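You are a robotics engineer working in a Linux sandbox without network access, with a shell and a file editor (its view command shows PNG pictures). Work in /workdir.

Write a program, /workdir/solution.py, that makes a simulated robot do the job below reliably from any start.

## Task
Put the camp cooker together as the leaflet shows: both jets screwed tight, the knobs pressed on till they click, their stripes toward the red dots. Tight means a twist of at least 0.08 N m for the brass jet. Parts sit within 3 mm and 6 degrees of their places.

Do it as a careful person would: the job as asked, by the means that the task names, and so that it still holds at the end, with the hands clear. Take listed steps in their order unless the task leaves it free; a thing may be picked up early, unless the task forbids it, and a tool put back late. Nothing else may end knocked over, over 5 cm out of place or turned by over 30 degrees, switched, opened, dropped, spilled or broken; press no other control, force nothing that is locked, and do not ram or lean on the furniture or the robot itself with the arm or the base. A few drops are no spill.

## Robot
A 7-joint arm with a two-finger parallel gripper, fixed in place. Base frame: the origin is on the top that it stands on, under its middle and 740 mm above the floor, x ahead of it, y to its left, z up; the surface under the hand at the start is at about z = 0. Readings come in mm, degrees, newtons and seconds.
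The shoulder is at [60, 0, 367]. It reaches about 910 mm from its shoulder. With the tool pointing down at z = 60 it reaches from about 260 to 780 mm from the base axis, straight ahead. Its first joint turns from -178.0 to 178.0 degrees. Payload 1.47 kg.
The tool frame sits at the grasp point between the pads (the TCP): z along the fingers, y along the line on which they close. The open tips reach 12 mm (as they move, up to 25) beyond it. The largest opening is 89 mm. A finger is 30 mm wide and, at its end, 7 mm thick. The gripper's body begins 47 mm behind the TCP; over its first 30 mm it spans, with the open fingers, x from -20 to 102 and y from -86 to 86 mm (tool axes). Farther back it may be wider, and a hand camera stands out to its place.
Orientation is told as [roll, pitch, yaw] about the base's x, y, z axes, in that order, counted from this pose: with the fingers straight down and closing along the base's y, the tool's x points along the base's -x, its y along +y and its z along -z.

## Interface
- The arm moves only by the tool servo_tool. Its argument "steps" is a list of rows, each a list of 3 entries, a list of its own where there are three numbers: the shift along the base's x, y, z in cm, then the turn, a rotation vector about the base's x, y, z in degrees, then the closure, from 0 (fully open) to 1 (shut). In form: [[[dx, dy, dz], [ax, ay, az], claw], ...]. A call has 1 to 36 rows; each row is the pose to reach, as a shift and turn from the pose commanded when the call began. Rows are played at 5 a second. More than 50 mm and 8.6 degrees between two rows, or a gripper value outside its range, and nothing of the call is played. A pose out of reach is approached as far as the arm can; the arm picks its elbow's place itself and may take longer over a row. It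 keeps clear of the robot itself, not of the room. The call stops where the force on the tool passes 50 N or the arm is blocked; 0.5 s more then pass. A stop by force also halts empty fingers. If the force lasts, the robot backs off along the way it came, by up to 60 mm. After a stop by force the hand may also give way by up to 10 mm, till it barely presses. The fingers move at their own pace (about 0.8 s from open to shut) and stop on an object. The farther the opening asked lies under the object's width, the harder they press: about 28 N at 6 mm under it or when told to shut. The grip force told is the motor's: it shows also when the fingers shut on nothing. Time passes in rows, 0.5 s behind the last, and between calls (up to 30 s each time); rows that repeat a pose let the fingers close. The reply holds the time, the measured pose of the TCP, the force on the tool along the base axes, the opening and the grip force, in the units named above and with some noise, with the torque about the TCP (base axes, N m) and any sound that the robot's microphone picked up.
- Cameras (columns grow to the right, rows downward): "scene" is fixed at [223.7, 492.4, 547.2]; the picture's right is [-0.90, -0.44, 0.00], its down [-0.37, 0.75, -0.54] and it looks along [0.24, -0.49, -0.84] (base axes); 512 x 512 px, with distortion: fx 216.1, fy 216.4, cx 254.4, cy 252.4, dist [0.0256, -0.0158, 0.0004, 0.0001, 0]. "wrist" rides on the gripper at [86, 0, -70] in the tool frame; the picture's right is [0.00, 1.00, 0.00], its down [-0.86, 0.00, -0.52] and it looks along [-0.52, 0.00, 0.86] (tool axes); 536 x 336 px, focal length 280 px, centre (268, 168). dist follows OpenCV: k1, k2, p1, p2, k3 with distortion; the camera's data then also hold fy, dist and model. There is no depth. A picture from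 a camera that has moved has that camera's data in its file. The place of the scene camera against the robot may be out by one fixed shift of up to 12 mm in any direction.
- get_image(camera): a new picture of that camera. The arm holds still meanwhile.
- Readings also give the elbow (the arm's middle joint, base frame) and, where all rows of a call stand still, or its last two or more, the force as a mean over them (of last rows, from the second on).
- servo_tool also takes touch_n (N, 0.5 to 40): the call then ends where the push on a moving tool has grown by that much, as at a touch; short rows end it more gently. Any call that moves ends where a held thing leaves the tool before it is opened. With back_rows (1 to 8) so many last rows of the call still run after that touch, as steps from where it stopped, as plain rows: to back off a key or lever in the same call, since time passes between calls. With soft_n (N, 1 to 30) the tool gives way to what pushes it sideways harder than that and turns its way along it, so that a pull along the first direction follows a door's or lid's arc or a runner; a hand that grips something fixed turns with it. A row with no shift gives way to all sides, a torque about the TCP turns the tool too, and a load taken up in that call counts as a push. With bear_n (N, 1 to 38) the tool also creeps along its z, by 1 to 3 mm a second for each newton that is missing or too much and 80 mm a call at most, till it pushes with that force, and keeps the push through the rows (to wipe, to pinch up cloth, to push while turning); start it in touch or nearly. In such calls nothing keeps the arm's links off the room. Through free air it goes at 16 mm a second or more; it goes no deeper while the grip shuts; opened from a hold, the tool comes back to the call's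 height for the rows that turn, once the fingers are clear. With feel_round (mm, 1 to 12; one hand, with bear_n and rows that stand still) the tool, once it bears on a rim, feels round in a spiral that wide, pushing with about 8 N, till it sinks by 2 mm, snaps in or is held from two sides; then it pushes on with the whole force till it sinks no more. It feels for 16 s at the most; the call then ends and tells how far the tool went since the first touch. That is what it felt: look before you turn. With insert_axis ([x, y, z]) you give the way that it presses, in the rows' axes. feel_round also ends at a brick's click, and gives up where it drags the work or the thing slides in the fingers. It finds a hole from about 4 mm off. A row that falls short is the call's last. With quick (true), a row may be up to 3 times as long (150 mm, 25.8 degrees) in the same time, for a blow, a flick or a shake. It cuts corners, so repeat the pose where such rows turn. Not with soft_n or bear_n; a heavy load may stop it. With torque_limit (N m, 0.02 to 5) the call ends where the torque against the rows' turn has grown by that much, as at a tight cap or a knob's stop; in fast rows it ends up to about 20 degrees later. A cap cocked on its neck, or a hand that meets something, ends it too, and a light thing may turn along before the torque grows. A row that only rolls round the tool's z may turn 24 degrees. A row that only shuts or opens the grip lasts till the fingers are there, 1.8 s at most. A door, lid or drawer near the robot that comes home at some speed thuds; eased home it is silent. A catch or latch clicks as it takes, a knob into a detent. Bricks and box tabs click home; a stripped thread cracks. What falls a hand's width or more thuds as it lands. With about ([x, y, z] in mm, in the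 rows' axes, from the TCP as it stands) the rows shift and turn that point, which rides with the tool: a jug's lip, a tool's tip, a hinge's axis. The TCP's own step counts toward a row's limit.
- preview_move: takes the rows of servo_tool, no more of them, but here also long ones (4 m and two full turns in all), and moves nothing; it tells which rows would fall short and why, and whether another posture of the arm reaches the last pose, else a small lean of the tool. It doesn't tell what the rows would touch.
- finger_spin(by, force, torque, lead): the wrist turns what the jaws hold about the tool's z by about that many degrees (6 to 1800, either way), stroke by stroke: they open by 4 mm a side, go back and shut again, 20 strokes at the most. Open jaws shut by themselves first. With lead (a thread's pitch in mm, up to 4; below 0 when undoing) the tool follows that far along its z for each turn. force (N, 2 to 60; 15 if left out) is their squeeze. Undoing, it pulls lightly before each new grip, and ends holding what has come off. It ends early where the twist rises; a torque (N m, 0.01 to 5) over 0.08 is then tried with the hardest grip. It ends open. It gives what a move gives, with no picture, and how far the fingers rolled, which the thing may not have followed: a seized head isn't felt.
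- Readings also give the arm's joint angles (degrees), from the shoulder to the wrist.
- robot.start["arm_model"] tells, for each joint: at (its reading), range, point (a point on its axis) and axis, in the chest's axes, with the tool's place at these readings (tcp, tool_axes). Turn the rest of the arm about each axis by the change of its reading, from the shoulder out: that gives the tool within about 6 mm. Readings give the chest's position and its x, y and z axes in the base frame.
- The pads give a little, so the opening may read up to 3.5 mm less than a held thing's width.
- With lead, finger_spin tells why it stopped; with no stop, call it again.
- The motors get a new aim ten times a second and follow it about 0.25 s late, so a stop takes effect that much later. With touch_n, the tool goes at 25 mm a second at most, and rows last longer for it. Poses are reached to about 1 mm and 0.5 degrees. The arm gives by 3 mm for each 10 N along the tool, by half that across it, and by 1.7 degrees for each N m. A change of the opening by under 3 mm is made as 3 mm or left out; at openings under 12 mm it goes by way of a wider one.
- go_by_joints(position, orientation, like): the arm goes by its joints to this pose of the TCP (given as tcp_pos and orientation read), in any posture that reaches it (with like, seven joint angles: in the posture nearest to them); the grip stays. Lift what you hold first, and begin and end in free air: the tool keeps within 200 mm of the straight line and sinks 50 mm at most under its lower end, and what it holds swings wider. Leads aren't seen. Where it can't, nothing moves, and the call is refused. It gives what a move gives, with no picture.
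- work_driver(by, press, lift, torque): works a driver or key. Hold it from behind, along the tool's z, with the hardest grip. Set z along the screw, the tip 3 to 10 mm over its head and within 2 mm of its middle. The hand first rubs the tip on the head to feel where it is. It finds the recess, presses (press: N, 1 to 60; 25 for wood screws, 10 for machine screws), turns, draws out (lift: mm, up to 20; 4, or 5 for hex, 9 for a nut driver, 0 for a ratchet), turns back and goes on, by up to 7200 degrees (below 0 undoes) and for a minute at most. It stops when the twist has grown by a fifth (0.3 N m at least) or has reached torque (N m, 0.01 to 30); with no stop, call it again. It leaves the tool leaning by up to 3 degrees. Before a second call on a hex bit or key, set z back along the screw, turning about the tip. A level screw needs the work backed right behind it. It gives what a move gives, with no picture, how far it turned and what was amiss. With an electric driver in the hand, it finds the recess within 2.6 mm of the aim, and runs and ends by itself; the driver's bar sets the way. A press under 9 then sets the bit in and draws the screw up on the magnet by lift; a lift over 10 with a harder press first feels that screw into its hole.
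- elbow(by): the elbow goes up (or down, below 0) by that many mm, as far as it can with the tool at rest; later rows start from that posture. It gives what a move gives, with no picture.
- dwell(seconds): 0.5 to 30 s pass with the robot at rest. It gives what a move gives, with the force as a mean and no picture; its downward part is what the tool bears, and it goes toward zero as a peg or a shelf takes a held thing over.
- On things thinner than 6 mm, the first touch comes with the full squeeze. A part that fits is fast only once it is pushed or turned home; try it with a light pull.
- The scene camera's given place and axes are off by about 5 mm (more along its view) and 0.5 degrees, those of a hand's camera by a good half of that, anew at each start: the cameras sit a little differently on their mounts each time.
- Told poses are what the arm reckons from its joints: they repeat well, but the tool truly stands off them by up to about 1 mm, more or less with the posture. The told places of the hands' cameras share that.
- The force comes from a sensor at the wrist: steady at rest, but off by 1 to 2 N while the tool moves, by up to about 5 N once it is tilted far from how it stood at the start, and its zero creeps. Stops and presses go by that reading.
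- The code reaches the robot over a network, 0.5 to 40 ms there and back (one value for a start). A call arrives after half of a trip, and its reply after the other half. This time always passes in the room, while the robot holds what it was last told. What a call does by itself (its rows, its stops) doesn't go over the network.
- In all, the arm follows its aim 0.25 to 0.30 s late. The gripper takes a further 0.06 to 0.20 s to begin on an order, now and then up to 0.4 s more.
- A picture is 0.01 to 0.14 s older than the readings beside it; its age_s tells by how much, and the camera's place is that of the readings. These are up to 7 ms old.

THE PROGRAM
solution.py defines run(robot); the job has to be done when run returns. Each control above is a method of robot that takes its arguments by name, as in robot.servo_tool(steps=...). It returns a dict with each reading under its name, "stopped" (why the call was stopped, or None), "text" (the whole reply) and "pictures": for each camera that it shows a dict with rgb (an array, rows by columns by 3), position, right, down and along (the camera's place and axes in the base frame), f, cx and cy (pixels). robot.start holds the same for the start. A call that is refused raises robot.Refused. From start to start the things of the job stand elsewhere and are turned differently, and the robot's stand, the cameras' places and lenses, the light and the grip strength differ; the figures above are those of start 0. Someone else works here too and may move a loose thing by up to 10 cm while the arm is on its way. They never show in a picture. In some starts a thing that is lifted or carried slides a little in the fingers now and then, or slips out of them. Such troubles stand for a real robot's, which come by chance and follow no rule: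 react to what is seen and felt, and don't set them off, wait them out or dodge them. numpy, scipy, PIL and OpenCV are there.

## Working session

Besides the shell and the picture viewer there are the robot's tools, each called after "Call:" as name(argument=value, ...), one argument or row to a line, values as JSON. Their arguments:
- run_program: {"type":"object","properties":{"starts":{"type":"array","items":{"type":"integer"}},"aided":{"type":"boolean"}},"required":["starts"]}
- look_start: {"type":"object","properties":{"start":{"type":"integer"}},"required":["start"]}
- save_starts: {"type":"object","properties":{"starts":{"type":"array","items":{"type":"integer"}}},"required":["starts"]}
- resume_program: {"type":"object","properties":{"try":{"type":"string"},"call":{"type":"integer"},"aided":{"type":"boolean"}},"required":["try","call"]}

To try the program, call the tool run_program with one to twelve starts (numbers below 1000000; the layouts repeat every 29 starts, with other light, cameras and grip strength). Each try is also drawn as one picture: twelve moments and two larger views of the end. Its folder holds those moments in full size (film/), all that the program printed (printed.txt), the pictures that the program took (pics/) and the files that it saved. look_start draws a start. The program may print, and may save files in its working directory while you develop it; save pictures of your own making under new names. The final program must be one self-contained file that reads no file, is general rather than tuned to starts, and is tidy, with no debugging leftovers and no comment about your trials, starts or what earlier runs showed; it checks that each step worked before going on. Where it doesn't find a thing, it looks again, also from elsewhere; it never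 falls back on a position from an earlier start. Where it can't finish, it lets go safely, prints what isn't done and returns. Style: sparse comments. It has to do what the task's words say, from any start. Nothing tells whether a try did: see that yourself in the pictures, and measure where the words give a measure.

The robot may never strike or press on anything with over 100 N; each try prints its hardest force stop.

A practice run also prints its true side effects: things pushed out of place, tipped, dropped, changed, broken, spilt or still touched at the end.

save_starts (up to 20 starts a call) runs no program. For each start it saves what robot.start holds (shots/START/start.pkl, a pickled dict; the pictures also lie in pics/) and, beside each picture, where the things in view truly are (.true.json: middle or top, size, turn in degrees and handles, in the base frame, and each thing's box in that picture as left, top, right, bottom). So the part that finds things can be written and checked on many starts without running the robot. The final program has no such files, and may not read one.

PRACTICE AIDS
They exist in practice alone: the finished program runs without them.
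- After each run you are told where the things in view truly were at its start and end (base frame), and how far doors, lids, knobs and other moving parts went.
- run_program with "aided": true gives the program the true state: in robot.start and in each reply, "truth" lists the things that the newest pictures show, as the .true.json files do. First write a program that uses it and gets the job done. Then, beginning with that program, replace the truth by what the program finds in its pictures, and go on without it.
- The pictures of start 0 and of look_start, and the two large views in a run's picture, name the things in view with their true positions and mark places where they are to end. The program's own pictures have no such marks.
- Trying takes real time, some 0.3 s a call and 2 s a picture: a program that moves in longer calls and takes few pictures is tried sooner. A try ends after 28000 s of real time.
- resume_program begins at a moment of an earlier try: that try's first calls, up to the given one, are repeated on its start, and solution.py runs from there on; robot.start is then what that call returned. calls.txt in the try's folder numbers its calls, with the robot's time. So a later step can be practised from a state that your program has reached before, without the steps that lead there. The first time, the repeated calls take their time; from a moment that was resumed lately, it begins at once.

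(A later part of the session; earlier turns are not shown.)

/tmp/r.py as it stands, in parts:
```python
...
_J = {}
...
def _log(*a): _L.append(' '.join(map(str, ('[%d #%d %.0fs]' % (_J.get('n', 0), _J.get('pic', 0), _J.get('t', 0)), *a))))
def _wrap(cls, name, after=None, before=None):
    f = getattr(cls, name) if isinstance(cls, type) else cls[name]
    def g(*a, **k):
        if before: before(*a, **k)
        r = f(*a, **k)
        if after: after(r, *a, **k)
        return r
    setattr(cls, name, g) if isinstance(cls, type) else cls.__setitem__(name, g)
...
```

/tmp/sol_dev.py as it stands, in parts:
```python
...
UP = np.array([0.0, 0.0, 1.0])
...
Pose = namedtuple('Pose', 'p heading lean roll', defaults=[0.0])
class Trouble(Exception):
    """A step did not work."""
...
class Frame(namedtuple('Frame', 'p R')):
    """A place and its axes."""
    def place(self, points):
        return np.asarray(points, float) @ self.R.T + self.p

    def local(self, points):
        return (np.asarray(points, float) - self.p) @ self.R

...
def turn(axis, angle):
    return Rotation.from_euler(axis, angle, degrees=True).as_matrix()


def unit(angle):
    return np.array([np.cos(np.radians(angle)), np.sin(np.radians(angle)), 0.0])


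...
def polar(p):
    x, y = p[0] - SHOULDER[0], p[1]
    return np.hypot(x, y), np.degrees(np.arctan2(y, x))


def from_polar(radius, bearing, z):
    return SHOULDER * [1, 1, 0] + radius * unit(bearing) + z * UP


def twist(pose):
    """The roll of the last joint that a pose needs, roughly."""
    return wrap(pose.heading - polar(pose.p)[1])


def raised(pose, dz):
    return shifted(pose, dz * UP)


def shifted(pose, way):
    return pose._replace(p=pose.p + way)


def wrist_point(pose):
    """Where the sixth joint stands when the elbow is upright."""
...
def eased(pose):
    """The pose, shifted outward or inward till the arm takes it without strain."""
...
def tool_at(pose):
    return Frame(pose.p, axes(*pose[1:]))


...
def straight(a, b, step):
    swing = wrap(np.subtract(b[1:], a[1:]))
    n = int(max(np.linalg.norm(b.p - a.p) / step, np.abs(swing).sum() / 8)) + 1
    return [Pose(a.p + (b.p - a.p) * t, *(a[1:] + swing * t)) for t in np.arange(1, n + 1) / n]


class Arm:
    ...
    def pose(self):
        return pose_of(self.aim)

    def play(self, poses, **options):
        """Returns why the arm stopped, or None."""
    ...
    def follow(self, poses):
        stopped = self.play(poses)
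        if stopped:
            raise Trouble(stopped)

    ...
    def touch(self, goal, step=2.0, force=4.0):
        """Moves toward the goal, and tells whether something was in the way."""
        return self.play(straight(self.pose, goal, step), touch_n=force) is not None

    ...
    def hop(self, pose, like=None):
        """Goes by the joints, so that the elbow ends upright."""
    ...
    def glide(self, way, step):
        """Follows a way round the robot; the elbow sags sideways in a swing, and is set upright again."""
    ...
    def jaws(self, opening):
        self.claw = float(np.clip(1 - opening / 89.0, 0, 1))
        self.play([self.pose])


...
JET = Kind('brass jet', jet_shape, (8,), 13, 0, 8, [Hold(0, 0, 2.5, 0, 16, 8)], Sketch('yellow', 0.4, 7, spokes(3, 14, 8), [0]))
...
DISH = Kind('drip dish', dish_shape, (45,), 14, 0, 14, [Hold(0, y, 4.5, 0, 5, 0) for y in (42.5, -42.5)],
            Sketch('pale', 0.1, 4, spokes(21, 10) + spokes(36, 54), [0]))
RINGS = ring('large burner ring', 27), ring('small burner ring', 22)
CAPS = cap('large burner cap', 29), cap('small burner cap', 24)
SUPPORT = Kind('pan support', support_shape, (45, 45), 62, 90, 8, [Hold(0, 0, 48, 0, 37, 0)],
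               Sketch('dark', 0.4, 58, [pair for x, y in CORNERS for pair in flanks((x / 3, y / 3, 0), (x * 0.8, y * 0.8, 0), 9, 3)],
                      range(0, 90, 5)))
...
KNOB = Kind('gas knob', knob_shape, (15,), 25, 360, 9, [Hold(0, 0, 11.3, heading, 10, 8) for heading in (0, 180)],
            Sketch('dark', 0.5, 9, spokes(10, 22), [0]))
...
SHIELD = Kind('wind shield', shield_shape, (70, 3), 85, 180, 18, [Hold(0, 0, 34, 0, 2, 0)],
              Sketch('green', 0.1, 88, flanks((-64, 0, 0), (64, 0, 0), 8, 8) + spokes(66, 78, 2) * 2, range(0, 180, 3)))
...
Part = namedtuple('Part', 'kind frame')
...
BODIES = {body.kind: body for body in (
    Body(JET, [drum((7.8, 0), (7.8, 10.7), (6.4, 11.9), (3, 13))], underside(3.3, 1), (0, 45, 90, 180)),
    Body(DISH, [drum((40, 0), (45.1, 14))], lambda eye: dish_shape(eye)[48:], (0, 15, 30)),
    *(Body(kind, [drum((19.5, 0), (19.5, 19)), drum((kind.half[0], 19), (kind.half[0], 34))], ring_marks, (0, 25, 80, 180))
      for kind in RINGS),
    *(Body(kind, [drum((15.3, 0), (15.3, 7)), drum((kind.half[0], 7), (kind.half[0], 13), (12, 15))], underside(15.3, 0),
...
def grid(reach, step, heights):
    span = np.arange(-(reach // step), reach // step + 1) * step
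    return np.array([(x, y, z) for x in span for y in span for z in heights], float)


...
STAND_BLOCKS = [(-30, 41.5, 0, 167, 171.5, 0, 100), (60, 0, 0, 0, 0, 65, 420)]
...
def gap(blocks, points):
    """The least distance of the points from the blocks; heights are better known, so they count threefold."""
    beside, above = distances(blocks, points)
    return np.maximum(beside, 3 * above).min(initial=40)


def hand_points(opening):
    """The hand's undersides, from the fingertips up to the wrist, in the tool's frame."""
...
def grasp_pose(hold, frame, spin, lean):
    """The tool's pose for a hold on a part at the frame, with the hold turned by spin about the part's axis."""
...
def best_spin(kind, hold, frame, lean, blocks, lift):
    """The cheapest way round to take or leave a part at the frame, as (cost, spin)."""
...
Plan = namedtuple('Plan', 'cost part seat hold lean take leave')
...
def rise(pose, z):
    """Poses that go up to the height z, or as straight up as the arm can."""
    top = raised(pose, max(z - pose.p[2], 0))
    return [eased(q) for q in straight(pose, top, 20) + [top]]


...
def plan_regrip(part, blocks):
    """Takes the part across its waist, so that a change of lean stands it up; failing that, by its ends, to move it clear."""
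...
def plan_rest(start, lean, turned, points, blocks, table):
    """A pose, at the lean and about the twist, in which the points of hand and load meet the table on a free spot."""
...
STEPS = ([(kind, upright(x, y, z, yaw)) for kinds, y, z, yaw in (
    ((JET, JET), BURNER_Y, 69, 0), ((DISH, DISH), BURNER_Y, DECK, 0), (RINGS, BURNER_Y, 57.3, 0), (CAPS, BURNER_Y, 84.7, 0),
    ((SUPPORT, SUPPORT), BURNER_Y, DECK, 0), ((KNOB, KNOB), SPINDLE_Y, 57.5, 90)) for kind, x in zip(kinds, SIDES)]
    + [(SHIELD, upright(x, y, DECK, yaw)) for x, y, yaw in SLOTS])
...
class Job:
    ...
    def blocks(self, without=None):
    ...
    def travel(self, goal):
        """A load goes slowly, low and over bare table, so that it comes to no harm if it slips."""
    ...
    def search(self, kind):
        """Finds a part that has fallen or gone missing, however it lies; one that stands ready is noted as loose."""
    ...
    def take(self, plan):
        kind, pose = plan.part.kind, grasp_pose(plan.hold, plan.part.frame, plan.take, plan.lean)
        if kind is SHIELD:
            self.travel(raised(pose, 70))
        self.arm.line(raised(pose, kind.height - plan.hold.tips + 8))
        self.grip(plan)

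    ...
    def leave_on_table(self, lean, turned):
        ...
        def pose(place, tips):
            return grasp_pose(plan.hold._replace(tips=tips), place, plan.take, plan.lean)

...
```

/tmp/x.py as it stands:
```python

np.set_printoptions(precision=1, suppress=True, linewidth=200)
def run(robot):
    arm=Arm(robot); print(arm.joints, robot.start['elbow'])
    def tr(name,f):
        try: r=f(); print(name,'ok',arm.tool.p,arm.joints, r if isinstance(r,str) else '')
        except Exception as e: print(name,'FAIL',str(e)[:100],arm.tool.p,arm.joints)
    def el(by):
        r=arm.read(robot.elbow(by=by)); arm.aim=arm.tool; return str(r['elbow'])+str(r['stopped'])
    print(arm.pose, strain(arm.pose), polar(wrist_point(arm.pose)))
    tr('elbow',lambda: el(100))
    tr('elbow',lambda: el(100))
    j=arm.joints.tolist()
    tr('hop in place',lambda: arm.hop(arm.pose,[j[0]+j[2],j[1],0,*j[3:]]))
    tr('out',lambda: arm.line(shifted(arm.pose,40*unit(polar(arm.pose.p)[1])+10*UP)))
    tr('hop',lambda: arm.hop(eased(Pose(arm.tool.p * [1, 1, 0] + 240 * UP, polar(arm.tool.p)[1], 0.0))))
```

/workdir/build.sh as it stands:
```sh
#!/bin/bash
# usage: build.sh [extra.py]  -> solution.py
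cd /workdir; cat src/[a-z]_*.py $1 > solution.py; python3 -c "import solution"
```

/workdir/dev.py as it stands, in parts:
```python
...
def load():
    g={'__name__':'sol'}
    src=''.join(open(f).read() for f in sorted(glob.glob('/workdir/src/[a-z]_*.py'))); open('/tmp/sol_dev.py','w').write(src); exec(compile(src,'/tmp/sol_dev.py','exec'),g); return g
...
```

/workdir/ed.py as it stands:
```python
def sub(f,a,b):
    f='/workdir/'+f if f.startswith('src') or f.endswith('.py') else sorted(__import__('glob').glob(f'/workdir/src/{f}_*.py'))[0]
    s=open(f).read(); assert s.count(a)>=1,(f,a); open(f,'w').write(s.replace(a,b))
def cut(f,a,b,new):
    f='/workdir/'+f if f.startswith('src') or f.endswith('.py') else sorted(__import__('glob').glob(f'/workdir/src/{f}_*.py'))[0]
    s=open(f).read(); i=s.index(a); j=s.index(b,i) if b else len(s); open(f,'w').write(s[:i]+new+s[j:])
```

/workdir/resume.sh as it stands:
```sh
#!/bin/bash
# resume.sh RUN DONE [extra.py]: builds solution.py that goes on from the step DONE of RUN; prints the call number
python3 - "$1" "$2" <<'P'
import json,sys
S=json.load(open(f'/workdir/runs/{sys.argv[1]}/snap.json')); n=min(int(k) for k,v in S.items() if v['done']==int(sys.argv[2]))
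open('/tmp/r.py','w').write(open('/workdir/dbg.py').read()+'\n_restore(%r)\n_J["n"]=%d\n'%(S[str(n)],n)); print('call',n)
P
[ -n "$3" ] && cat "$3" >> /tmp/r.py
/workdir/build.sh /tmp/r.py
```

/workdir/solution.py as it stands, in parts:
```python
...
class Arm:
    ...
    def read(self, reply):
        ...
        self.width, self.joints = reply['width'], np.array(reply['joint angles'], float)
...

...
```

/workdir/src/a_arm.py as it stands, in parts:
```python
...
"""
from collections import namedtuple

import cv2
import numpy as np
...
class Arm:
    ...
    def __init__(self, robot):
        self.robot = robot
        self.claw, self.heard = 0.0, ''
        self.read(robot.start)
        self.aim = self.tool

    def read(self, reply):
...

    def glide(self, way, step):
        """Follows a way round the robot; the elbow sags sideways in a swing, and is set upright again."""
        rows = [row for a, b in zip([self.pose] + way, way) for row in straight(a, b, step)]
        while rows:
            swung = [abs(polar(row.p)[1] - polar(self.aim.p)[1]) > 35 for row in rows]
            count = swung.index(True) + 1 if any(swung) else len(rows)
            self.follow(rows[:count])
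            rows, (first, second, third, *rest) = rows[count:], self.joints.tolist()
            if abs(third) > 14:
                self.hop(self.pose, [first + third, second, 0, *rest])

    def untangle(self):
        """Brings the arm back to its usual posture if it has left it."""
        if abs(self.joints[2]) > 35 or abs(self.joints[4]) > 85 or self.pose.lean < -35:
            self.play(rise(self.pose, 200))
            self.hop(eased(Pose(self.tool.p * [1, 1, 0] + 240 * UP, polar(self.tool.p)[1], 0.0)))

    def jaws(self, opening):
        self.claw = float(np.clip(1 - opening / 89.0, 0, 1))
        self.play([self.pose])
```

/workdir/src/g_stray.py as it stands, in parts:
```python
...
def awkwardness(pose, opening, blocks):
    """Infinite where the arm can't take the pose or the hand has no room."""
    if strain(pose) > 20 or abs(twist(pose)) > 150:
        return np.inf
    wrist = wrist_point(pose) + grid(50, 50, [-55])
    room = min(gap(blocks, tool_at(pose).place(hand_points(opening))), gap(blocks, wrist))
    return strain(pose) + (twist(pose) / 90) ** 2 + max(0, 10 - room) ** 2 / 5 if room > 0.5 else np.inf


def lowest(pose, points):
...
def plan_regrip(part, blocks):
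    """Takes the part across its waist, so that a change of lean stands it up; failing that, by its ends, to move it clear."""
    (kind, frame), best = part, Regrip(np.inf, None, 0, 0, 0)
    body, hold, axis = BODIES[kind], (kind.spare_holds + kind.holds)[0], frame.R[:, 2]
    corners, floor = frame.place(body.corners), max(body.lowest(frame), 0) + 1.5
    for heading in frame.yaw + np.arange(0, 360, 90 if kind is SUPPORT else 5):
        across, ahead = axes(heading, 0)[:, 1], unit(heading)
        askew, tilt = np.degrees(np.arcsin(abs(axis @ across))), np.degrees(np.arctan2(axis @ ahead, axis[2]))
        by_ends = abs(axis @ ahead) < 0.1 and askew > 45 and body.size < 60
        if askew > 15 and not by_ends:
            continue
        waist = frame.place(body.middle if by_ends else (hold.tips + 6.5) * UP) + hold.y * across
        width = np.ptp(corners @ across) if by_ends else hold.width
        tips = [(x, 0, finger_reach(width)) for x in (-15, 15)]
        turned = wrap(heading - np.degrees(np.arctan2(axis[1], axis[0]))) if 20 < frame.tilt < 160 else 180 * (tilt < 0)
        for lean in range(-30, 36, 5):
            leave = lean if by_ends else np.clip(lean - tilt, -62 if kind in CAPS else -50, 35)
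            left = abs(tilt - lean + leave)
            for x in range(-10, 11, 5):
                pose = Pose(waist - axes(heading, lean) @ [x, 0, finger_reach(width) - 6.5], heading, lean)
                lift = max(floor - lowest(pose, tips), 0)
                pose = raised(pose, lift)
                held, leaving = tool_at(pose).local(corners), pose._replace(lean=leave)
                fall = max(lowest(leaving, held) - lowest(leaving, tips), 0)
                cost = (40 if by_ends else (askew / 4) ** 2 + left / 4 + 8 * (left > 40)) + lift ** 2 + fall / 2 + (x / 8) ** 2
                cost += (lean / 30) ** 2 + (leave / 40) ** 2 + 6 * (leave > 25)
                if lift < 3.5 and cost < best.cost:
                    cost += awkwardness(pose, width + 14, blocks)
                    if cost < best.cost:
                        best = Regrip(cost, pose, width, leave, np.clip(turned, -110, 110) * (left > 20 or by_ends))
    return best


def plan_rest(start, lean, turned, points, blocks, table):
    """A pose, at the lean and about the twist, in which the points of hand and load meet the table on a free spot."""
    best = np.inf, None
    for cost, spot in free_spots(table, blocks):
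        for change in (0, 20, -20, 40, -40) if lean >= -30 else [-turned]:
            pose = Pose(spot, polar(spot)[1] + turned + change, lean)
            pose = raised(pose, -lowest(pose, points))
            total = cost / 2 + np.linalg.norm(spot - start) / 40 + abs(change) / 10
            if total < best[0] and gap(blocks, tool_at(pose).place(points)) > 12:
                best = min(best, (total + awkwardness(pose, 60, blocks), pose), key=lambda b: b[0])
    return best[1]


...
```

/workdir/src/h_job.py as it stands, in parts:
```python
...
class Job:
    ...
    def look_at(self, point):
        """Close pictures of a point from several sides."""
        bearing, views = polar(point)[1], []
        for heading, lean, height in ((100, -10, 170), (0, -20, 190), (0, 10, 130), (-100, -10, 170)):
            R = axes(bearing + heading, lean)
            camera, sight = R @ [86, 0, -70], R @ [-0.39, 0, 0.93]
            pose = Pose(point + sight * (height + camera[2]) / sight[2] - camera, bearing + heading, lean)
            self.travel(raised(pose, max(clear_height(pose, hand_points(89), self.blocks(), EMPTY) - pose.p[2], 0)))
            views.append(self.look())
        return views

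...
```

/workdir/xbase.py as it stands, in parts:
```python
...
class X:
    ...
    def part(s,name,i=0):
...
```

View /workdir/v/a.png

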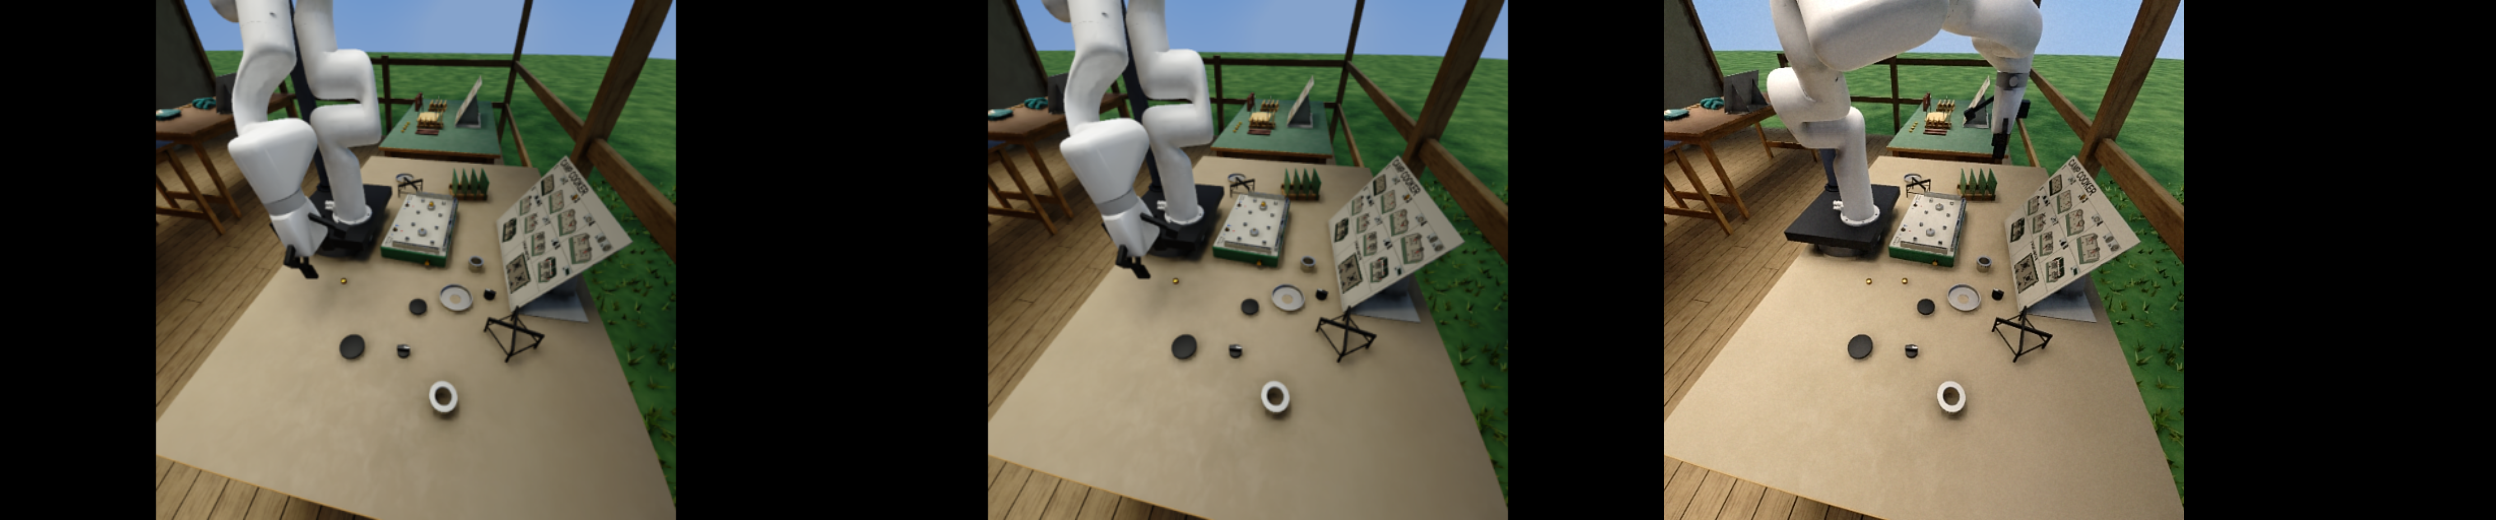

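```bash
cd /workdir; ./py <<'E'
from ed import *
sub('a',"from collections import namedtuple\n","from collections import namedtuple\nfrom contextlib import suppress\n")
cut('a',"    def glide(self","    def jaws(self",'''    def glide(self, way, step):
        """Follows a way round the robot; the elbow sags sideways in swings and turns, and is set upright again."""
        rows = [row for a, b in zip([self.pose] + way, way) for row in straight(a, b, step)]
        while rows:
            start = self.pose
            swung = [abs(polar(row.p)[1] - polar(start.p)[1]) > 35 or abs(twist(row) - twist(start)) > polar(row.p)[0] / 4 for row in rows]
            count = swung.index(True) + 1 if any(swung) else len(rows)
            self.follow(rows[:count])
            rows, (first, second, third, *rest) = rows[count:], self.joints.tolist()
            if abs(third) > 14:
                with suppress(self.robot.Refused):
                    self.hop(self.pose, [first + third, second, 0, *rest])

    def untangle(self):
        """Brings the arm back to its usual posture if it has left it; drawing the hand outward frees the elbow from the post."""
        for _ in range(5 * bool(self.cramped or abs(self.joints[2]) > 35 or abs(self.joints[4]) > 85 or self.pose.lean < -35)):
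            blocked = self.play(rise(self.pose, 200))
            (radius, bearing), self.cramped = polar(self.tool.p), False
            if not blocked:
                with suppress(self.robot.Refused):
                    return self.hop(eased(Pose(from_polar(max(radius, 340), bearing, 240), bearing, 0.0)))
            self.touch(shifted(self.pose, 35 * np.sign(450 - radius) * unit(bearing) + 10 * UP), 8)

''')
sub('a',"        self.claw, self.heard = 0.0, ''\n","        self.claw, self.heard, self.cramped = 0.0, '', False\n")
sub('a',"""                self.aim = self.tool
                return reply['stopped'] or 'out of reach'""","""                self.aim, self.cramped = self.tool, not reply['stopped']
                return reply['stopped'] or 'out of reach'""")
sub('h',"""        bearing, views = polar(point)[1], []
        for heading, lean, height in ((100, -10, 170), (0, -20, 190), (0, 10, 130), (-100, -10, 170)):""","""        bearing, side, views = polar(point)[1], -100 if twist(self.arm.pose) < -30 else 100, []
        for heading, lean, height in ((side, -10, 170), (0, -20, 190), (0, 10, 130), (-side, -10, 170)):""")
E
cat > /tmp/y.py <<'E'
_J['lines']=30
_adv0=Job.advance
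_first=[1]
def _adv1(job):
    _adv0(job)
    if _first:
        _first.pop(); job.loose=[p for p in job.loose if not (p.kind is JET)]; job.astray=np.array([100.,-200,0]); raise Trouble('resume')
    if len(job.done)>=2: job.todo.clear()
Job.advance=_adv1
E
./resume.sh 060_start48 1 /tmp/y.py; sed -n '/SEEK\|REGRIP\|TROUBLE\|DRAG\|rest\|CAP/p' runs/060_start46/log.txt | cut -c1-210 | head -50
```

```text
call 78
[137 #23 433s] TROUBLE the drip dish was not gripped
[164 #31 489s] SEEK drip dish 2.12 [ 462.2 -190.7    6.8] tilt 1 [(array([ 462., -190.,    7.]), 0)]
[223 #41 582s] TROUBLE stopped in row 9: the held thing left the tool; the commanded pose is now the measured one
[253 #49 641s] SEEK large burner ring 1.99 [ 304.3 -187.8   17.4] tilt 0 [(array([ 305., -188.,   17.]), 0)]
[295 #57 713s] LARGE BURNER CAP [ 146.  -298.4] cost 0 lean 0  r310 b-73 t3 r357 b30 t-2
[309 #59 734s] TROUBLE stopped in row 10: the held thing left the tool; the commanded pose is now the measured one
[341 #67 794s] SEEK large burner cap 2.05 [ 340.5 -148.2    7. ] tilt 179 [(array([ 341., -148.,    8.]), 180)]
[341 #67 794s] REGRIP cost inf
[341 #67 794s] DRAG
[358 #71 837s] SEEK large burner cap 1.94 [ 393.1 -178.7    7.3] tilt 180 [(array([ 393., -178.,    8.]), 180)]
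[358 #71 837s] REGRIP cost 51 [ 393.1 -178.7   22.7] tw -17 0 -> -62.0 0
[363 #71 854s]   rest None
[363 #71 854s] TROUBLE there is no free spot on the table
[382 #75 890s] SEEK large burner cap 1.92 [ 393.4 -179.3    7.1] tilt 179 [(array([ 394., -179.,    8.]), 180)]
[382 #75 890s] REGRIP cost 52 [ 393.3 -179.3   22.7] tw -18 0 -> -62.0 0
[387 #75 907s]   rest None
[387 #75 907s] TROUBLE there is no free spot on the table
[406 #79 943s] SEEK large burner cap 1.92 [ 394.1 -179.5    6.9] tilt 179 [(array([ 394., -179.,    8.]), 180)]
[406 #79 943s] REGRIP cost inf
[406 #79 943s] DRAG
[421 #83 986s] SEEK large burner cap 1.88 [ 446.7 -151.2    6.8] tilt 179 [(array([ 447., -151.,    8.]), 180)]
[421 #83 986s] REGRIP cost inf
[421 #83 986s] DRAG
[440 #87 1034s] SEEK large burner cap 1.95 [ 389.  -167.1    7.3] tilt 179 [(array([ 389., -167.,    8.]), 180)]
[440 #87 1034s] REGRIP cost 50 [ 389.  -167.2   22.7] tw -24 0 -> -62.0 0
[445 #87 1051s]   rest None
[445 #87 1051s] TROUBLE there is no free spot on the table
[464 #91 1087s] SEEK large burner cap 1.91 [ 389.3 -167.3    7.1] tilt 180 [(array([ 389., -167.,    8.]), 180)]
[464 #91 1087s] REGRIP cost 52 [ 389.3 -167.3   22.7] tw -43 0 -> -62.0 0
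[469 #91 1103s]   rest None
[469 #91 1103s] TROUBLE there is no free spot on the table
[471 #91 1106s] TROUBLE stopped in row 4: the held thing left the tool; the commanded pose is now the measured one
[485 #95 1133s] SEEK large burner cap 1.90 [ 389.7 -167.2    7.1] tilt 179 [(array([ 390., -167.,    8.]), 180)]
[485 #95 1133s] REGRIP cost 52 [ 389.7 -167.2   22.7] tw -23 0 -> -62.0 0
[490 #95 1150s]   rest None
[490 #95 1150s] TROUBLE there is no free spot on the table
[509 #99 1186s] SEEK large burner cap 1.94 [ 389.5 -167.5    7.2] tilt 179 [(array([ 390., -167.,    8.]), 180)]
[509 #99 1186s] REGRIP cost 51 [ 389.5 -167.6   22.7] tw -16 0 -> -62.0 0
[514 #99 1203s]   rest None
[514 #99 1203s] TROUBLE there is no free spot on the table
[533 #103 1238s] SEEK large burner cap 1.98 [ 389.7 -168.     7.1] tilt 180 [(array([ 390., -168.,    8.]), 180)]
[533 #103 1238s] REGRIP cost 51 [ 389.7 -168.1   22.7] tw -13 0 -> -62.0 0
[538 #103 1255s]   rest None
[538 #103 1255s] TROUBLE there is no free spot on the table
[557 #107 1290s] SEEK large burner cap 1.94 [ 390.1 -168.     6.7] tilt 179 [(array([ 391., -168.,    8.]), 180)]
[557 #107 1290s] REGRIP cost inf
[557 #107 1290s] DRAG
[574 #111 1336s] SEEK large burner cap 1.91 [ 446.8 -152.6    6.6] tilt 178 [(array([ 447., -152.,    8.]), 180)]
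[574 #111 1336s] REGRIP cost inf
[574 #111 1336s] DRAG
```

Call:
resume_program(
  try="060_start48",
  call=113,
)

```text
start 48: the program ran to its end; ended at 500 s after 66 calls; force stops 0; side effects: none; picture: runs/063_start48/film.png
truly, at the start (base frame, mm): cooker case middle [287.0, 73.0, 39.0], turned -93.0 degrees; drip dish middle [130.0, 483.0, 7.0], turned -146.0 degrees; large burner ring middle [411.0, -468.0, 17.0], turned -173.0 degrees; large burner cap middle [193.0, -394.0, 8.0], turned 100.0 degrees; pan support middle [187.0, 347.0, 31.0], turned 174.0 degrees; drip dish middle [422.0, -206.0, 7.0], turned -81.0 degrees; small burner ring middle [475.0, -74.0, 17.0], turned 114.0 degrees; small burner cap middle [325.0, -256.0, 8.0], turned -88.0 degrees; pan support middle [557.0, -304.0, 31.0], turned -146.0 degrees; wind shield middle [377.0, 384.0, 49.0], turned -79.0 degrees; wind shield middle [419.0, 392.0, 49.0], turned -79.0 degrees; wind shield middle [460.0, 399.0, 49.0], turned -79.0 degrees; wind shield middle [501.0, 407.0, 49.0], turned -79.0 degrees; brass jet middle [247.0, -175.0, 7.0], turned -46.0 degrees; gas knob middle [313.0, -381.0, 13.0], turned -86.0 degrees; brass jet middle [143.0, -195.0, 7.0], turned -36.0 degrees
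truly, at the end (base frame, mm): cooker case middle [286.0, 73.0, 39.0], turned -93.0 degrees; drip dish middle [130.0, 483.0, 7.0], turned -146.0 degrees; large burner ring middle [411.0, -468.0, 17.0], turned -173.0 degrees; large burner cap middle [193.0, -394.0, 8.0], turned 100.0 degrees; pan support middle [187.0, 347.0, 31.0], turned 174.0 degrees; drip dish middle [422.0, -206.0, 7.0], turned -81.0 degrees; small burner ring middle [475.0, -74.0, 17.0], turned 114.0 degrees; small burner cap middle [325.0, -256.0, 8.0], turned -88.0 degrees; pan support middle [557.0, -304.0, 31.0], turned -146.0 degrees; wind shield middle [377.0, 384.0, 49.0], turned -79.0 degrees; wind shield middle [419.0, 392.0, 49.0], turned -79.0 degrees; wind shield middle [460.0, 399.0, 49.0], turned -79.0 degrees; wind shield middle [501.0, 407.0, 49.0], turned -79.0 degrees; brass jet middle [303.0, 160.0, 76.0], turned 30.0 degrees; gas knob middle [313.0, -381.0, 13.0], turned -86.0 degrees; brass jet middle [294.0, 0.0, 76.0], turned 51.0 degrees
[78 #0 0s] TROUBLE resume
[104 #4 328s] SEEK brass jet 1.98 [  91.6 -202.2    6.5] tilt 2 []
[104 #4 328s] BRASS JET [  91.6 -202.3] cost 10 lean 6 detour r203 b-81 t1 r298 b-64 t0
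END 500.1 todo []
```

```bash
cd /workdir; ./py <<'E'
from ed import *
G='src/g_stray.py'
sub(G,"""    wrist = wrist_point(pose) + grid(50, 50, [-55])
    room = min(gap(blocks, tool_at(pose).place(hand_points(opening))), gap(blocks, wrist))""","""    wrist = wrist_point(pose) + grid(50, 50, [-55])
    room = min(gap(blocks, tool_at(pose).place(hand_points(opening))), gap(blocks, wrist), wrist[0, 2] - 15)""")
sub(G,"""    corners, floor = frame.place(body.corners), max(body.lowest(frame), 0) + 1.5
""","""    frame = raised(frame, -body.lowest(frame) * (body.lowest(frame) < 2.5))
    corners, floor = frame.place(body.corners), body.lowest(frame) + 1.2
    steepest, most_lift = (-72, 5) if kind in CAPS else (-50, 3.5)
""")
sub(G,"np.clip(lean - tilt, -62 if kind in CAPS else -50, 35)","np.clip(lean - tilt, steepest, 35)")
sub(G,"""                cost += (lean / 30) ** 2 + (leave / 40) ** 2 + 6 * (leave > 25)
                if lift < 3.5 and cost < best.cost:""","""                cost += (lean / 30) ** 2 + (leave / 40) ** 2 + 6 * (leave > 25) + 60 * (kind in CAPS and left > 80)
                if lift < most_lift and cost < best.cost:""")
sub(G,"""        for change in (0, 20, -20, 40, -40) if lean >= -30 else [-turned]:
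            pose = Pose(spot, polar(spot)[1] + turned + change, lean)
            pose = raised(pose, -lowest(pose, points))
            total = cost / 2 + np.linalg.norm(spot - start) / 40 + abs(change) / 10""","""        for change in (0, 20, -20, 40, -40) if lean >= -30 else (0, 45, -45, 70, -70, 95, -95):
            pose = Pose(spot, polar(spot)[1] + turned * (lean >= -30) + change, lean)
            pose = raised(pose, -lowest(pose, points))
            total = cost / 2 + np.linalg.norm(spot - start) / 40 + abs(change) / 10""")
E
cat > /tmp/y.py <<'E'
_J['lines']=30
_adv0=Job.advance
_first=[1]
def _adv1(job):
    _J['k']=_J.get('k',0)+1
    if _J['k']>7: return job.todo.clear()
    _adv0(job)
    if _first:
        _first.pop(); job.loose=[p for p in job.loose if not (p.kind is CAPS[0])]; job.astray=np.array([341.,-148,0]); job.arm.claw=0
    if len(job.done)>=7: job.todo.clear()
Job.advance=_adv1
_wrap(Job,'let_go',before=lambda job:_log('LEANS let go',job.arm.tool.p,job.arm.pose.lean,job.arm.joints,job.arm.width))
_wrap(globals(), 'plan_rest', lambda r, *a: _log('LEANS rest', r and (r.p, round(twist(r)))))
E
./resume.sh 060_start46 6 /tmp/y.py
```

```text
call 295
```

Call:
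resume_program(
  try="060_start46",
  call=341,
  aided=true,
)

```text
start 46: the program ran to its end; ended at 933 s after 79 calls; force stops 0; side effects: none; picture: runs/064_start46/film.png
truly, at the start (base frame, mm): cooker case middle [370.0, 92.0, 39.0], turned -83.0 degrees; drip dish middle [-16.0, 459.0, 7.0], turned 116.0 degrees; large burner ring middle [280.0, -230.0, 17.0], turned 5.0 degrees; large burner cap middle [147.0, -298.0, 8.0], turned -85.0 degrees; pan support middle [159.0, 262.0, 31.0], turned 73.0 degrees; drip dish middle [410.0, -167.0, 7.0], turned -88.0 degrees; small burner ring middle [537.0, -189.0, 17.0], turned 83.0 degrees; small burner cap middle [180.0, -201.0, 8.0], turned -43.0 degrees; pan support middle [450.0, -290.0, 31.0], turned -90.0 degrees; wind shield middle [384.0, 436.0, 49.0], turned -110.0 degrees; wind shield middle [423.0, 421.0, 49.0], turned -110.0 degrees; wind shield middle [462.0, 407.0, 49.0], turned -110.0 degrees; wind shield middle [502.0, 392.0, 49.0], turned -110.0 degrees; gas knob middle [190.0, -71.0, 13.0], turned -35.0 degrees; brass jet middle [536.0, -303.0, 7.0], turned 17.0 degrees; gas knob middle [269.0, -379.0, 13.0], turned -25.0 degrees
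truly, at the end (base frame, mm): cooker case middle [369.0, 92.0, 39.0], turned -83.0 degrees; drip dish middle [369.0, 180.0, 62.0], turned 45.0 degrees; large burner ring middle [370.0, 179.0, 74.0], turned 76.0 degrees; large burner cap middle [370.0, 179.0, 93.0], turned 110.0 degrees; pan support middle [159.0, 262.0, 31.0], turned 73.0 degrees; drip dish middle [391.0, 21.0, 62.0], turned -67.0 degrees; small burner ring middle [391.0, 20.0, 74.0], turned -159.0 degrees; small burner cap middle [180.0, -201.0, 8.0], turned -43.0 degrees; pan support middle [450.0, -290.0, 31.0], turned -90.0 degrees; wind shield middle [384.0, 436.0, 49.0], turned -110.0 degrees; wind shield middle [423.0, 421.0, 49.0], turned -110.0 degrees; wind shield middle [462.0, 407.0, 49.0], turned -110.0 degrees; wind shield middle [502.0, 392.0, 49.0], turned -110.0 degrees; brass jet middle [391.0, 21.0, 76.0], turned -17.0 degrees; gas knob middle [190.0, -71.0, 13.0], turned -35.0 degrees; gas knob middle [269.0, -379.0, 13.0], turned -25.0 degrees
[310 #4 816s] SEEK large burner cap 2.07 [ 340.5 -148.3    6.8] tilt 179 [(array([ 341., -148.,    8.]), 180)]
[310 #4 816s] REGRIP cost 51 [ 340.4 -148.6   27.2] tw -71 35 -> -72.0 0
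[317 #4 842s] LEANS rest (array([ 183.6, -306. ,   22. ]), 70)
[325 #4 858s] LEANS let go [ 183.4 -306.5   27.2] -72.0 [-137.4   54.9   27.5  134.2   54.    50.4 -171.2] 57.
[345 #8 889s] SEEK large burner cap 2.00 [ 174.4 -306.4    7.4] tilt 1 [(array([ 175., -306.,    8.]), 0)]
[368 #11 926s] LEANS let go [369.7 178.3 110. ] -0.30000000000000676 [ 14.    7.5  14.8 152.5  -5.3  20.    6.
END 932.6 todo []
```

```bash
cd /workdir; ./py <<'E'
from ed import *
sub('src/g_stray.py',"(0, 45, -45, 70, -70, 95, -95)","(0, 30, -30, 45, -45, 60, -60)")
E
cat > /tmp/flip.py <<'E'
_J['lines']=16
_adv0=Job.advance
_todo=[CAPS[1]]
def _adv1(job):
    if job.lost: return _adv0(job)
    if _todo:
        kind=_todo.pop(); part=[p for p in job.loose if p.kind is kind][0]
        job.todo.sort(key=lambda s: s[0] is not kind)
        b=job.blocks(part); spin=best_spin(kind,kind.holds[0],part.frame,30,b,10)[1]
        job.arm.claw=1-(48+18)/89
        plan=Plan(0,part,None,kind.holds[0],30,spin,0); job.travel(raised(grasp_pose(plan.hold,part.frame,spin,30),65)); job.take(plan)
        job.leave_on_table(-74,0); return
    _J['k']=_J.get('k',0)+1
    if _J['k']>5 or job.astray is None: return job.todo.clear()
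    _adv0(job)
Job.advance=_adv1
_wrap(Job,'let_go',before=lambda job:_log('LEANS let go',job.arm.tool.p,job.arm.joints,job.arm.width))
_wrap(globals(), 'plan_rest', lambda r, *a: _log('LEANS rest', r and (r.p, round(twist(r)))))
E
(cat dbg.py /tmp/flip.py) > /tmp/x.py; ./build.sh /tmp/x.py
```

```text
(no output)
```

Call:
run_program(
  starts=[45,43,31],
  aided=true,
)

```text
start 45: the program ran to its end; ended at 145 s after 97 calls; force stops 0; side effects: none; picture: runs/065_start45/film.png
truly, at the start (base frame, mm): cooker case middle [282.0, 58.0, 39.0], turned -91.0 degrees; drip dish middle [236.0, 507.0, 7.0], turned -90.0 degrees; large burner ring middle [247.0, -275.0, 17.0], turned -121.0 degrees; large burner cap middle [135.0, -291.0, 8.0], turned -18.0 degrees; pan support middle [135.0, 381.0, 31.0], turned 58.0 degrees; drip dish middle [421.0, -254.0, 7.0], turned -84.0 degrees; small burner ring middle [499.0, -111.0, 17.0], turned 76.0 degrees; small burner cap middle [238.0, -193.0, 8.0], turned -176.0 degrees; pan support middle [515.0, -391.0, 31.0], turned 21.0 degrees; wind shield middle [360.0, 366.0, 49.0], turned -101.0 degrees; wind shield middle [401.0, 357.0, 49.0], turned -101.0 degrees; wind shield middle [443.0, 349.0, 49.0], turned -101.0 degrees; wind shield middle [484.0, 341.0, 49.0], turned -101.0 degrees; gas knob middle [349.0, -394.0, 13.0], turned -85.0 degrees; brass jet middle [515.0, -262.0, 7.0], turned -62.0 degrees; gas knob middle [518.0, -23.0, 13.0], turned 165.0 degrees
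truly, at the end (base frame, mm): cooker case middle [282.0, 58.0, 39.0], turned -91.0 degrees; drip dish middle [236.0, 507.0, 7.0], turned -90.0 degrees; large burner ring middle [247.0, -275.0, 17.0], turned -121.0 degrees; large burner cap middle [135.0, -291.0, 8.0], turned -18.0 degrees; drip dish middle [421.0, -254.0, 7.0], turned -84.0 degrees; small burner ring middle [499.0, -111.0, 17.0], turned 76.0 degrees; small burner cap middle [239.0, -193.0, 8.0], turned -176.0 degrees; pan support middle [515.0, -391.0, 31.0], turned 21.0 degrees; wind shield middle [360.0, 366.0, 49.0], turned -101.0 degrees; wind shield middle [401.0, 357.0, 49.0], turned -101.0 degrees; wind shield middle [443.0, 349.0, 49.0], turned -101.0 degrees; wind shield middle [484.0, 341.0, 49.0], turned -101.0 degrees; brass jet middle [319.0, -201.0, 7.0], turned -173.0 degrees; gas knob middle [349.0, -394.0, 13.0], turned -85.0 degrees; brass jet middle [515.0, -262.0, 7.0], turned -62.0 degrees; gas knob middle [518.0, -23.0, 13.0], turned 165.0 degrees
[55 #14 69s] SURVEY 16 of 16 [286.2  65.2   0. ] -90.8 [ 0.3  0.1  1.8  0.   0.2 -0.2 -0.  -0.1  0.1] [562.  4
[67 #15 95s] LEANS rest None
[67 #15 95s] TROUBLE there is no free spot on the table
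[70 #15 103s] LEANS let go [ 242.4 -198.4   30.7] [-43.8  27.6  -3.7 140.8   4.5  41.7  -1.6] 48.0
[95 #19 140s] SEEK small burner cap 2.00 [ 239.  -194.4    6.9] tilt 1 [(array([ 239., -193.,    8.]), 0)]
END 145.3 todo []

start 43: the program ran to its end; ended at 154 s after 96 calls; force stops 0; side effects: none; picture: runs/065_start43/film.png
truly, at the start (base frame, mm): cooker case middle [301.0, 33.0, 39.0], turned -95.0 degrees; drip dish middle [325.0, 458.0, 7.0], turned 42.0 degrees; large burner ring middle [355.0, -385.0, 17.0], turned -101.0 degrees; large burner cap middle [228.0, -435.0, 8.0], turned 36.0 degrees; pan support middle [188.0, 458.0, 31.0], turned -9.0 degrees; drip dish middle [452.0, -246.0, 7.0], turned 1.0 degrees; small burner ring middle [566.0, -371.0, 17.0], turned 1.0 degrees; small burner cap middle [263.0, -351.0, 8.0], turned -82.0 degrees; pan support middle [467.0, -376.0, 31.0], turned -89.0 degrees; wind shield middle [333.0, 310.0, 49.0], turned -90.0 degrees; wind shield middle [375.0, 310.0, 49.0], turned -90.0 degrees; wind shield middle [417.0, 310.0, 49.0], turned -90.0 degrees; wind shield middle [459.0, 310.0, 49.0], turned -90.0 degrees; gas knob middle [497.0, -44.0, 13.0], turned -50.0 degrees; cooker leaflet middle [657.0, -31.0, 133.0], turned -97.0 degrees
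truly, at the end (base frame, mm): cooker case middle [301.0, 33.0, 39.0], turned -95.0 degrees; drip dish middle [325.0, 458.0, 7.0], turned 42.0 degrees; large burner ring middle [355.0, -385.0, 17.0], turned -101.0 degrees; large burner cap middle [228.0, -435.0, 8.0], turned 36.0 degrees; pan support middle [188.0, 458.0, 31.0], turned -9.0 degrees; drip dish middle [452.0, -246.0, 7.0], turned 1.0 degrees; small burner ring middle [566.0, -371.0, 17.0], turned 1.0 degrees; small burner cap middle [257.0, -257.0, 8.0], turned -86.0 degrees; pan support middle [467.0, -376.0, 31.0], turned -89.0 degrees; wind shield middle [333.0, 310.0, 49.0], turned -90.0 degrees; wind shield middle [375.0, 310.0, 49.0], turned -90.0 degrees; wind shield middle [417.0, 310.0, 49.0], turned -90.0 degrees; wind shield middle [459.0, 310.0, 49.0], turned -90.0 degrees; brass jet middle [310.0, -269.0, 7.0], turned -85.0 degrees; gas knob middle [477.0, -485.0, 13.0], turned 101.0 degrees; brass jet middle [348.0, -242.0, 7.0], turned -69.0 degrees
[52 #14 70s] SURVEY 16 of 16 [304.8  39.6   0. ] -94.6 [ 1.4 -1.5 -0.4  0.2  0.1  0.2 -0.   0.  -0.2] [558. -2
[63 #14 95s] TROUBLE the small burner cap was not gripped
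[94 #22 150s] SEEK small burner cap 1.99 [ 256.5 -257.5    7. ] tilt 1 [(array([ 257., -257.,    8.]), 0)]
END 153.7 todo []

start 31: the program ran to its end; ended at 211 s after 129 calls; force stops 0; side effects: none; picture: runs/065_start31/film.png
truly, at the start (base frame, mm): cooker case middle [282.0, 26.0, 39.0], turned -95.0 degrees; drip dish middle [252.0, 495.0, 7.0], turned -72.0 degrees; large burner ring middle [72.0, -192.0, 17.0], turned -31.0 degrees; large burner cap middle [244.0, -416.0, 8.0], turned 52.0 degrees; pan support middle [156.0, 308.0, 31.0], turned 157.0 degrees; drip dish middle [428.0, -238.0, 7.0], turned -77.0 degrees; small burner ring middle [337.0, -281.0, 17.0], turned -89.0 degrees; small burner cap middle [170.0, -241.0, 8.0], turned 169.0 degrees; pan support middle [478.0, -408.0, 31.0], turned -92.0 degrees; wind shield middle [394.0, 342.0, 49.0], turned -87.0 degrees; wind shield middle [436.0, 344.0, 49.0], turned -87.0 degrees; wind shield middle [478.0, 346.0, 49.0], turned -87.0 degrees; wind shield middle [520.0, 348.0, 49.0], turned -87.0 degrees; brass jet middle [346.0, -190.0, 7.0], turned -21.0 degrees; gas knob middle [467.0, -121.0, 13.0], turned -47.0 degrees; brass jet middle [489.0, -326.0, 7.0], turned 168.0 degrees
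truly, at the end (base frame, mm): cooker case middle [282.0, 26.0, 39.0], turned -95.0 degrees; drip dish middle [252.0, 495.0, 7.0], turned -72.0 degrees; large burner ring middle [72.0, -192.0, 17.0], turned -31.0 degrees; large burner cap middle [244.0, -416.0, 8.0], turned 52.0 degrees; pan support middle [156.0, 308.0, 31.0], turned 157.0 degrees; drip dish middle [428.0, -238.0, 7.0], turned -77.0 degrees; small burner ring middle [337.0, -281.0, 17.0], turned -89.0 degrees; small burner cap middle [235.0, -312.0, 8.0], turned 154.0 degrees; pan support middle [478.0, -408.0, 31.0], turned -92.0 degrees; brass jet middle [346.0, -190.0, 7.0], turned -21.0 degrees; gas knob middle [467.0, -121.0, 13.0], turned -47.0 degrees; brass jet middle [489.0, -326.0, 7.0], turned 168.0 degrees; gas knob middle [528.0, -254.0, 13.0], turned 125.0 degrees
[52 #14 66s] SURVEY 16 of 16 [285.5  33.1   0. ] -94.5 [ 3.1  1.5  3.5  0.1  0.2 -0.1  0.1 -0.1  0.2] [566.  2
[65 #15 92s] LEANS rest (array([ 240. , -311.8,   22. ]), 60)
[72 #15 107s] LEANS let go [ 240.1 -312.    29.7] [-134.1   58.2   32.5  135.1   64.1   45.5 -175.4] 47.6
[92 #19 138s] SEEK small burner cap 2.11 [ 234.3 -309.4    6.9] tilt 178 [(array([ 234., -310.,    8.]), 180)]
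[92 #19 138s] REGRIP cost 51 [ 233.8 -310.5   28.6] tw -49 35 -> -72.0 0
[97 #19 155s] LEANS rest (array([ 240. , -311.8,   21.4]), 60)
[105 #19 173s] LEANS let go [ 240.  -312.    26.6] [-134.    57.7   33.3  135.8   65.1   43.  -175.6] 47.6
[127 #23 205s] SEEK small burner cap 2.00 [ 235.4 -311.6    7.7] tilt 1 [(array([ 235., -312.,    8.]), 0)]
END 210.5 todo []
```

```bash
cd /workdir; cat t_plan.py | head -30; ls runs/*/snap.json | wc -l; cat > t_rest.py <<'E'
import dev,glob,json,numpy as np,re
from multiprocessing import Pool
S=dev.load(); globals().update(S); __name__='x'
K={k.name:k for k in (JET,DISH,*RINGS,*CAPS,SUPPORT,KNOB,SHIELD)}
def F(f): return f and Frame(np.array(f[0]),np.array(f[1]))
def job_of(d):
    j=Job.__new__(Job); j.case,j.leaflet=F(d['case']),F(d['leaflet']); j.loose=[Part(K[n],F(f)) for n,f in d['loose']]
    j.table=[np.array(p) for p in d['table']]; j.rack=[F(f) for f in d['rack']]; j.done,j.todo=list(STEPS[:d['done']]),list(STEPS[d['done']:]); return j
def snaps(step):
    out={}
    for f in sorted(glob.glob('runs/*/snap.json')):
        D=[d for d in json.load(open(f)).values() if d['done']==step and len(d['loose'])==16-step and d['leaflet']]
        if D: out[int(re.search(r'start(\d+)',f)[1])%29]=D[0]
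    return out
def one(a):
    n,d=a; j=job_of(d); part=[p for p in j.loose if p.kind is CAPS[0]][0]; j.loose.remove(part) if False else None
    b=j.blocks(part); fr=Frame(np.array([400.,0,15]),turn('y',180)); r=plan_regrip(Part(CAPS[0],fr),np.array(STAND_BLOCKS,float))
    pts=np.vstack([hand_points(57),tool_at(r.pose).local(fr.place(BODIES[CAPS[0]].corners))])
    p=plan_rest(part.frame.p,r.lean,0,pts,b,j.table)
    return '%d:%s'%(n,p and '%d,%d t%d'%(*p.p[:2],round(twist(p))))
import sys
if sys.argv[0].endswith('t_rest.py'): print(' | '.join(map(one,sorted(snaps(6).items()))))
E
python3 t_rest.py
```

```text
import pickle,dev,sys,numpy as np
S=dev.load(); globals().update({k:v for k,v in S.items() if not k.startswith('__')})
T=pickle.load(open('truth.pkl','rb')); K={k.name:k for k,_ in STEPS}
only=sys.argv[1] if len(sys.argv)>1 else ''
def job_of(s):
    job=Job.__new__(Job); job.loose=[]; job.done=[]; job.leaflet=None
    for t in T[s]:
        f=upright(*t['centre'][:2],0,t['yaw'])
        if t['name']=='cooker case': job.case=f*upright(-6,0)
        elif 'leaflet' in t['name']: job.leaflet=f*upright(0,-96)
        elif t['name'] in K: job.loose.append(Part(K[t['name']],f*upright(0,0,6*(K[t['name']] is SHIELD),90*(K[t['name']] is KNOB))))
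    job.table=[p.frame.p for p in job.loose]; job.rack=[p.frame for p in job.loose if p.kind is SHIELD]
    return job
if __name__=='__main__':
  for s in range(20):
    job=job_of(s); out=[]
    for kind,seat in STEPS:
        if only in kind.name:
            try:
                p=job.choose(kind,job.case*seat); job.loose=[q for q in job.loose if q is not p.part]
                a,b=grasp_pose(p.hold,p.part.frame,p.take,p.lean),grasp_pose(p.hold,p.seat,p.leave,p.lean)
                if only or p.cost>10: out.append('%s c%.0f l%d r%d>%d t%d>%d|'%('' if only else kind.name[-7:],p.cost,p.lean,polar(a.p)[0],polar(b.p)[0],twist(a),twist(b)))
            except Trouble as e: out.append('NONE|' if only else '')
        else: job.loose=[q for q in job.loose if q.kind is not kind]
        job.done.append((kind,seat))
    print(s,*out)
63
0:328,-397 t60 | 1:358,-250 t45 | 2:244,-377 t45 | 3:240,-311 t60 | 4:341,-312 t45 | 5:300,-415 t45 | 6:294,-348 t45 | 7:399,-246 t60 | 8:278,-323 t45 | 9:230,-350 t45 | 10:375,-545 t-30 | 11:255,-337 t45 | 12:180,-370 t45 | 13:171,-342 t-45 | 14:244,-236 t60 | 15:168,-436 t45 | 17:183,-305 t60 | 18:244,-236 t60
```

```bash
cd /workdir; rm -rf src_bak3; cp -r src src_bak3; sed -i 's/^    if .truth. not in robot.start: return/    if "truth" not in robot.start or job.case is None: return/; s/wrap(c\[0\]\[.yaw.\] - job.case.yaw - seat.yaw \* (kind is not KNOB), kind.symmetry or 1)/wrap(c[0]["yaw"] - job.case.yaw - seat.yaw * (kind is not KNOB), kind.symmetry or 1)/' verdict.py; cat > reg.sh <<'E'
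#!/bin/bash
cd /workdir; (cat dbg.py verdict.py; echo "_J['lines']=10")>/tmp/x.py; ./build.sh /tmp/x.py
E
chmod +x reg.sh; ./reg.sh; python3 -c "import ast;ast.parse(open('/workdir/solution.py').read())"
```

```text
(no output)
```

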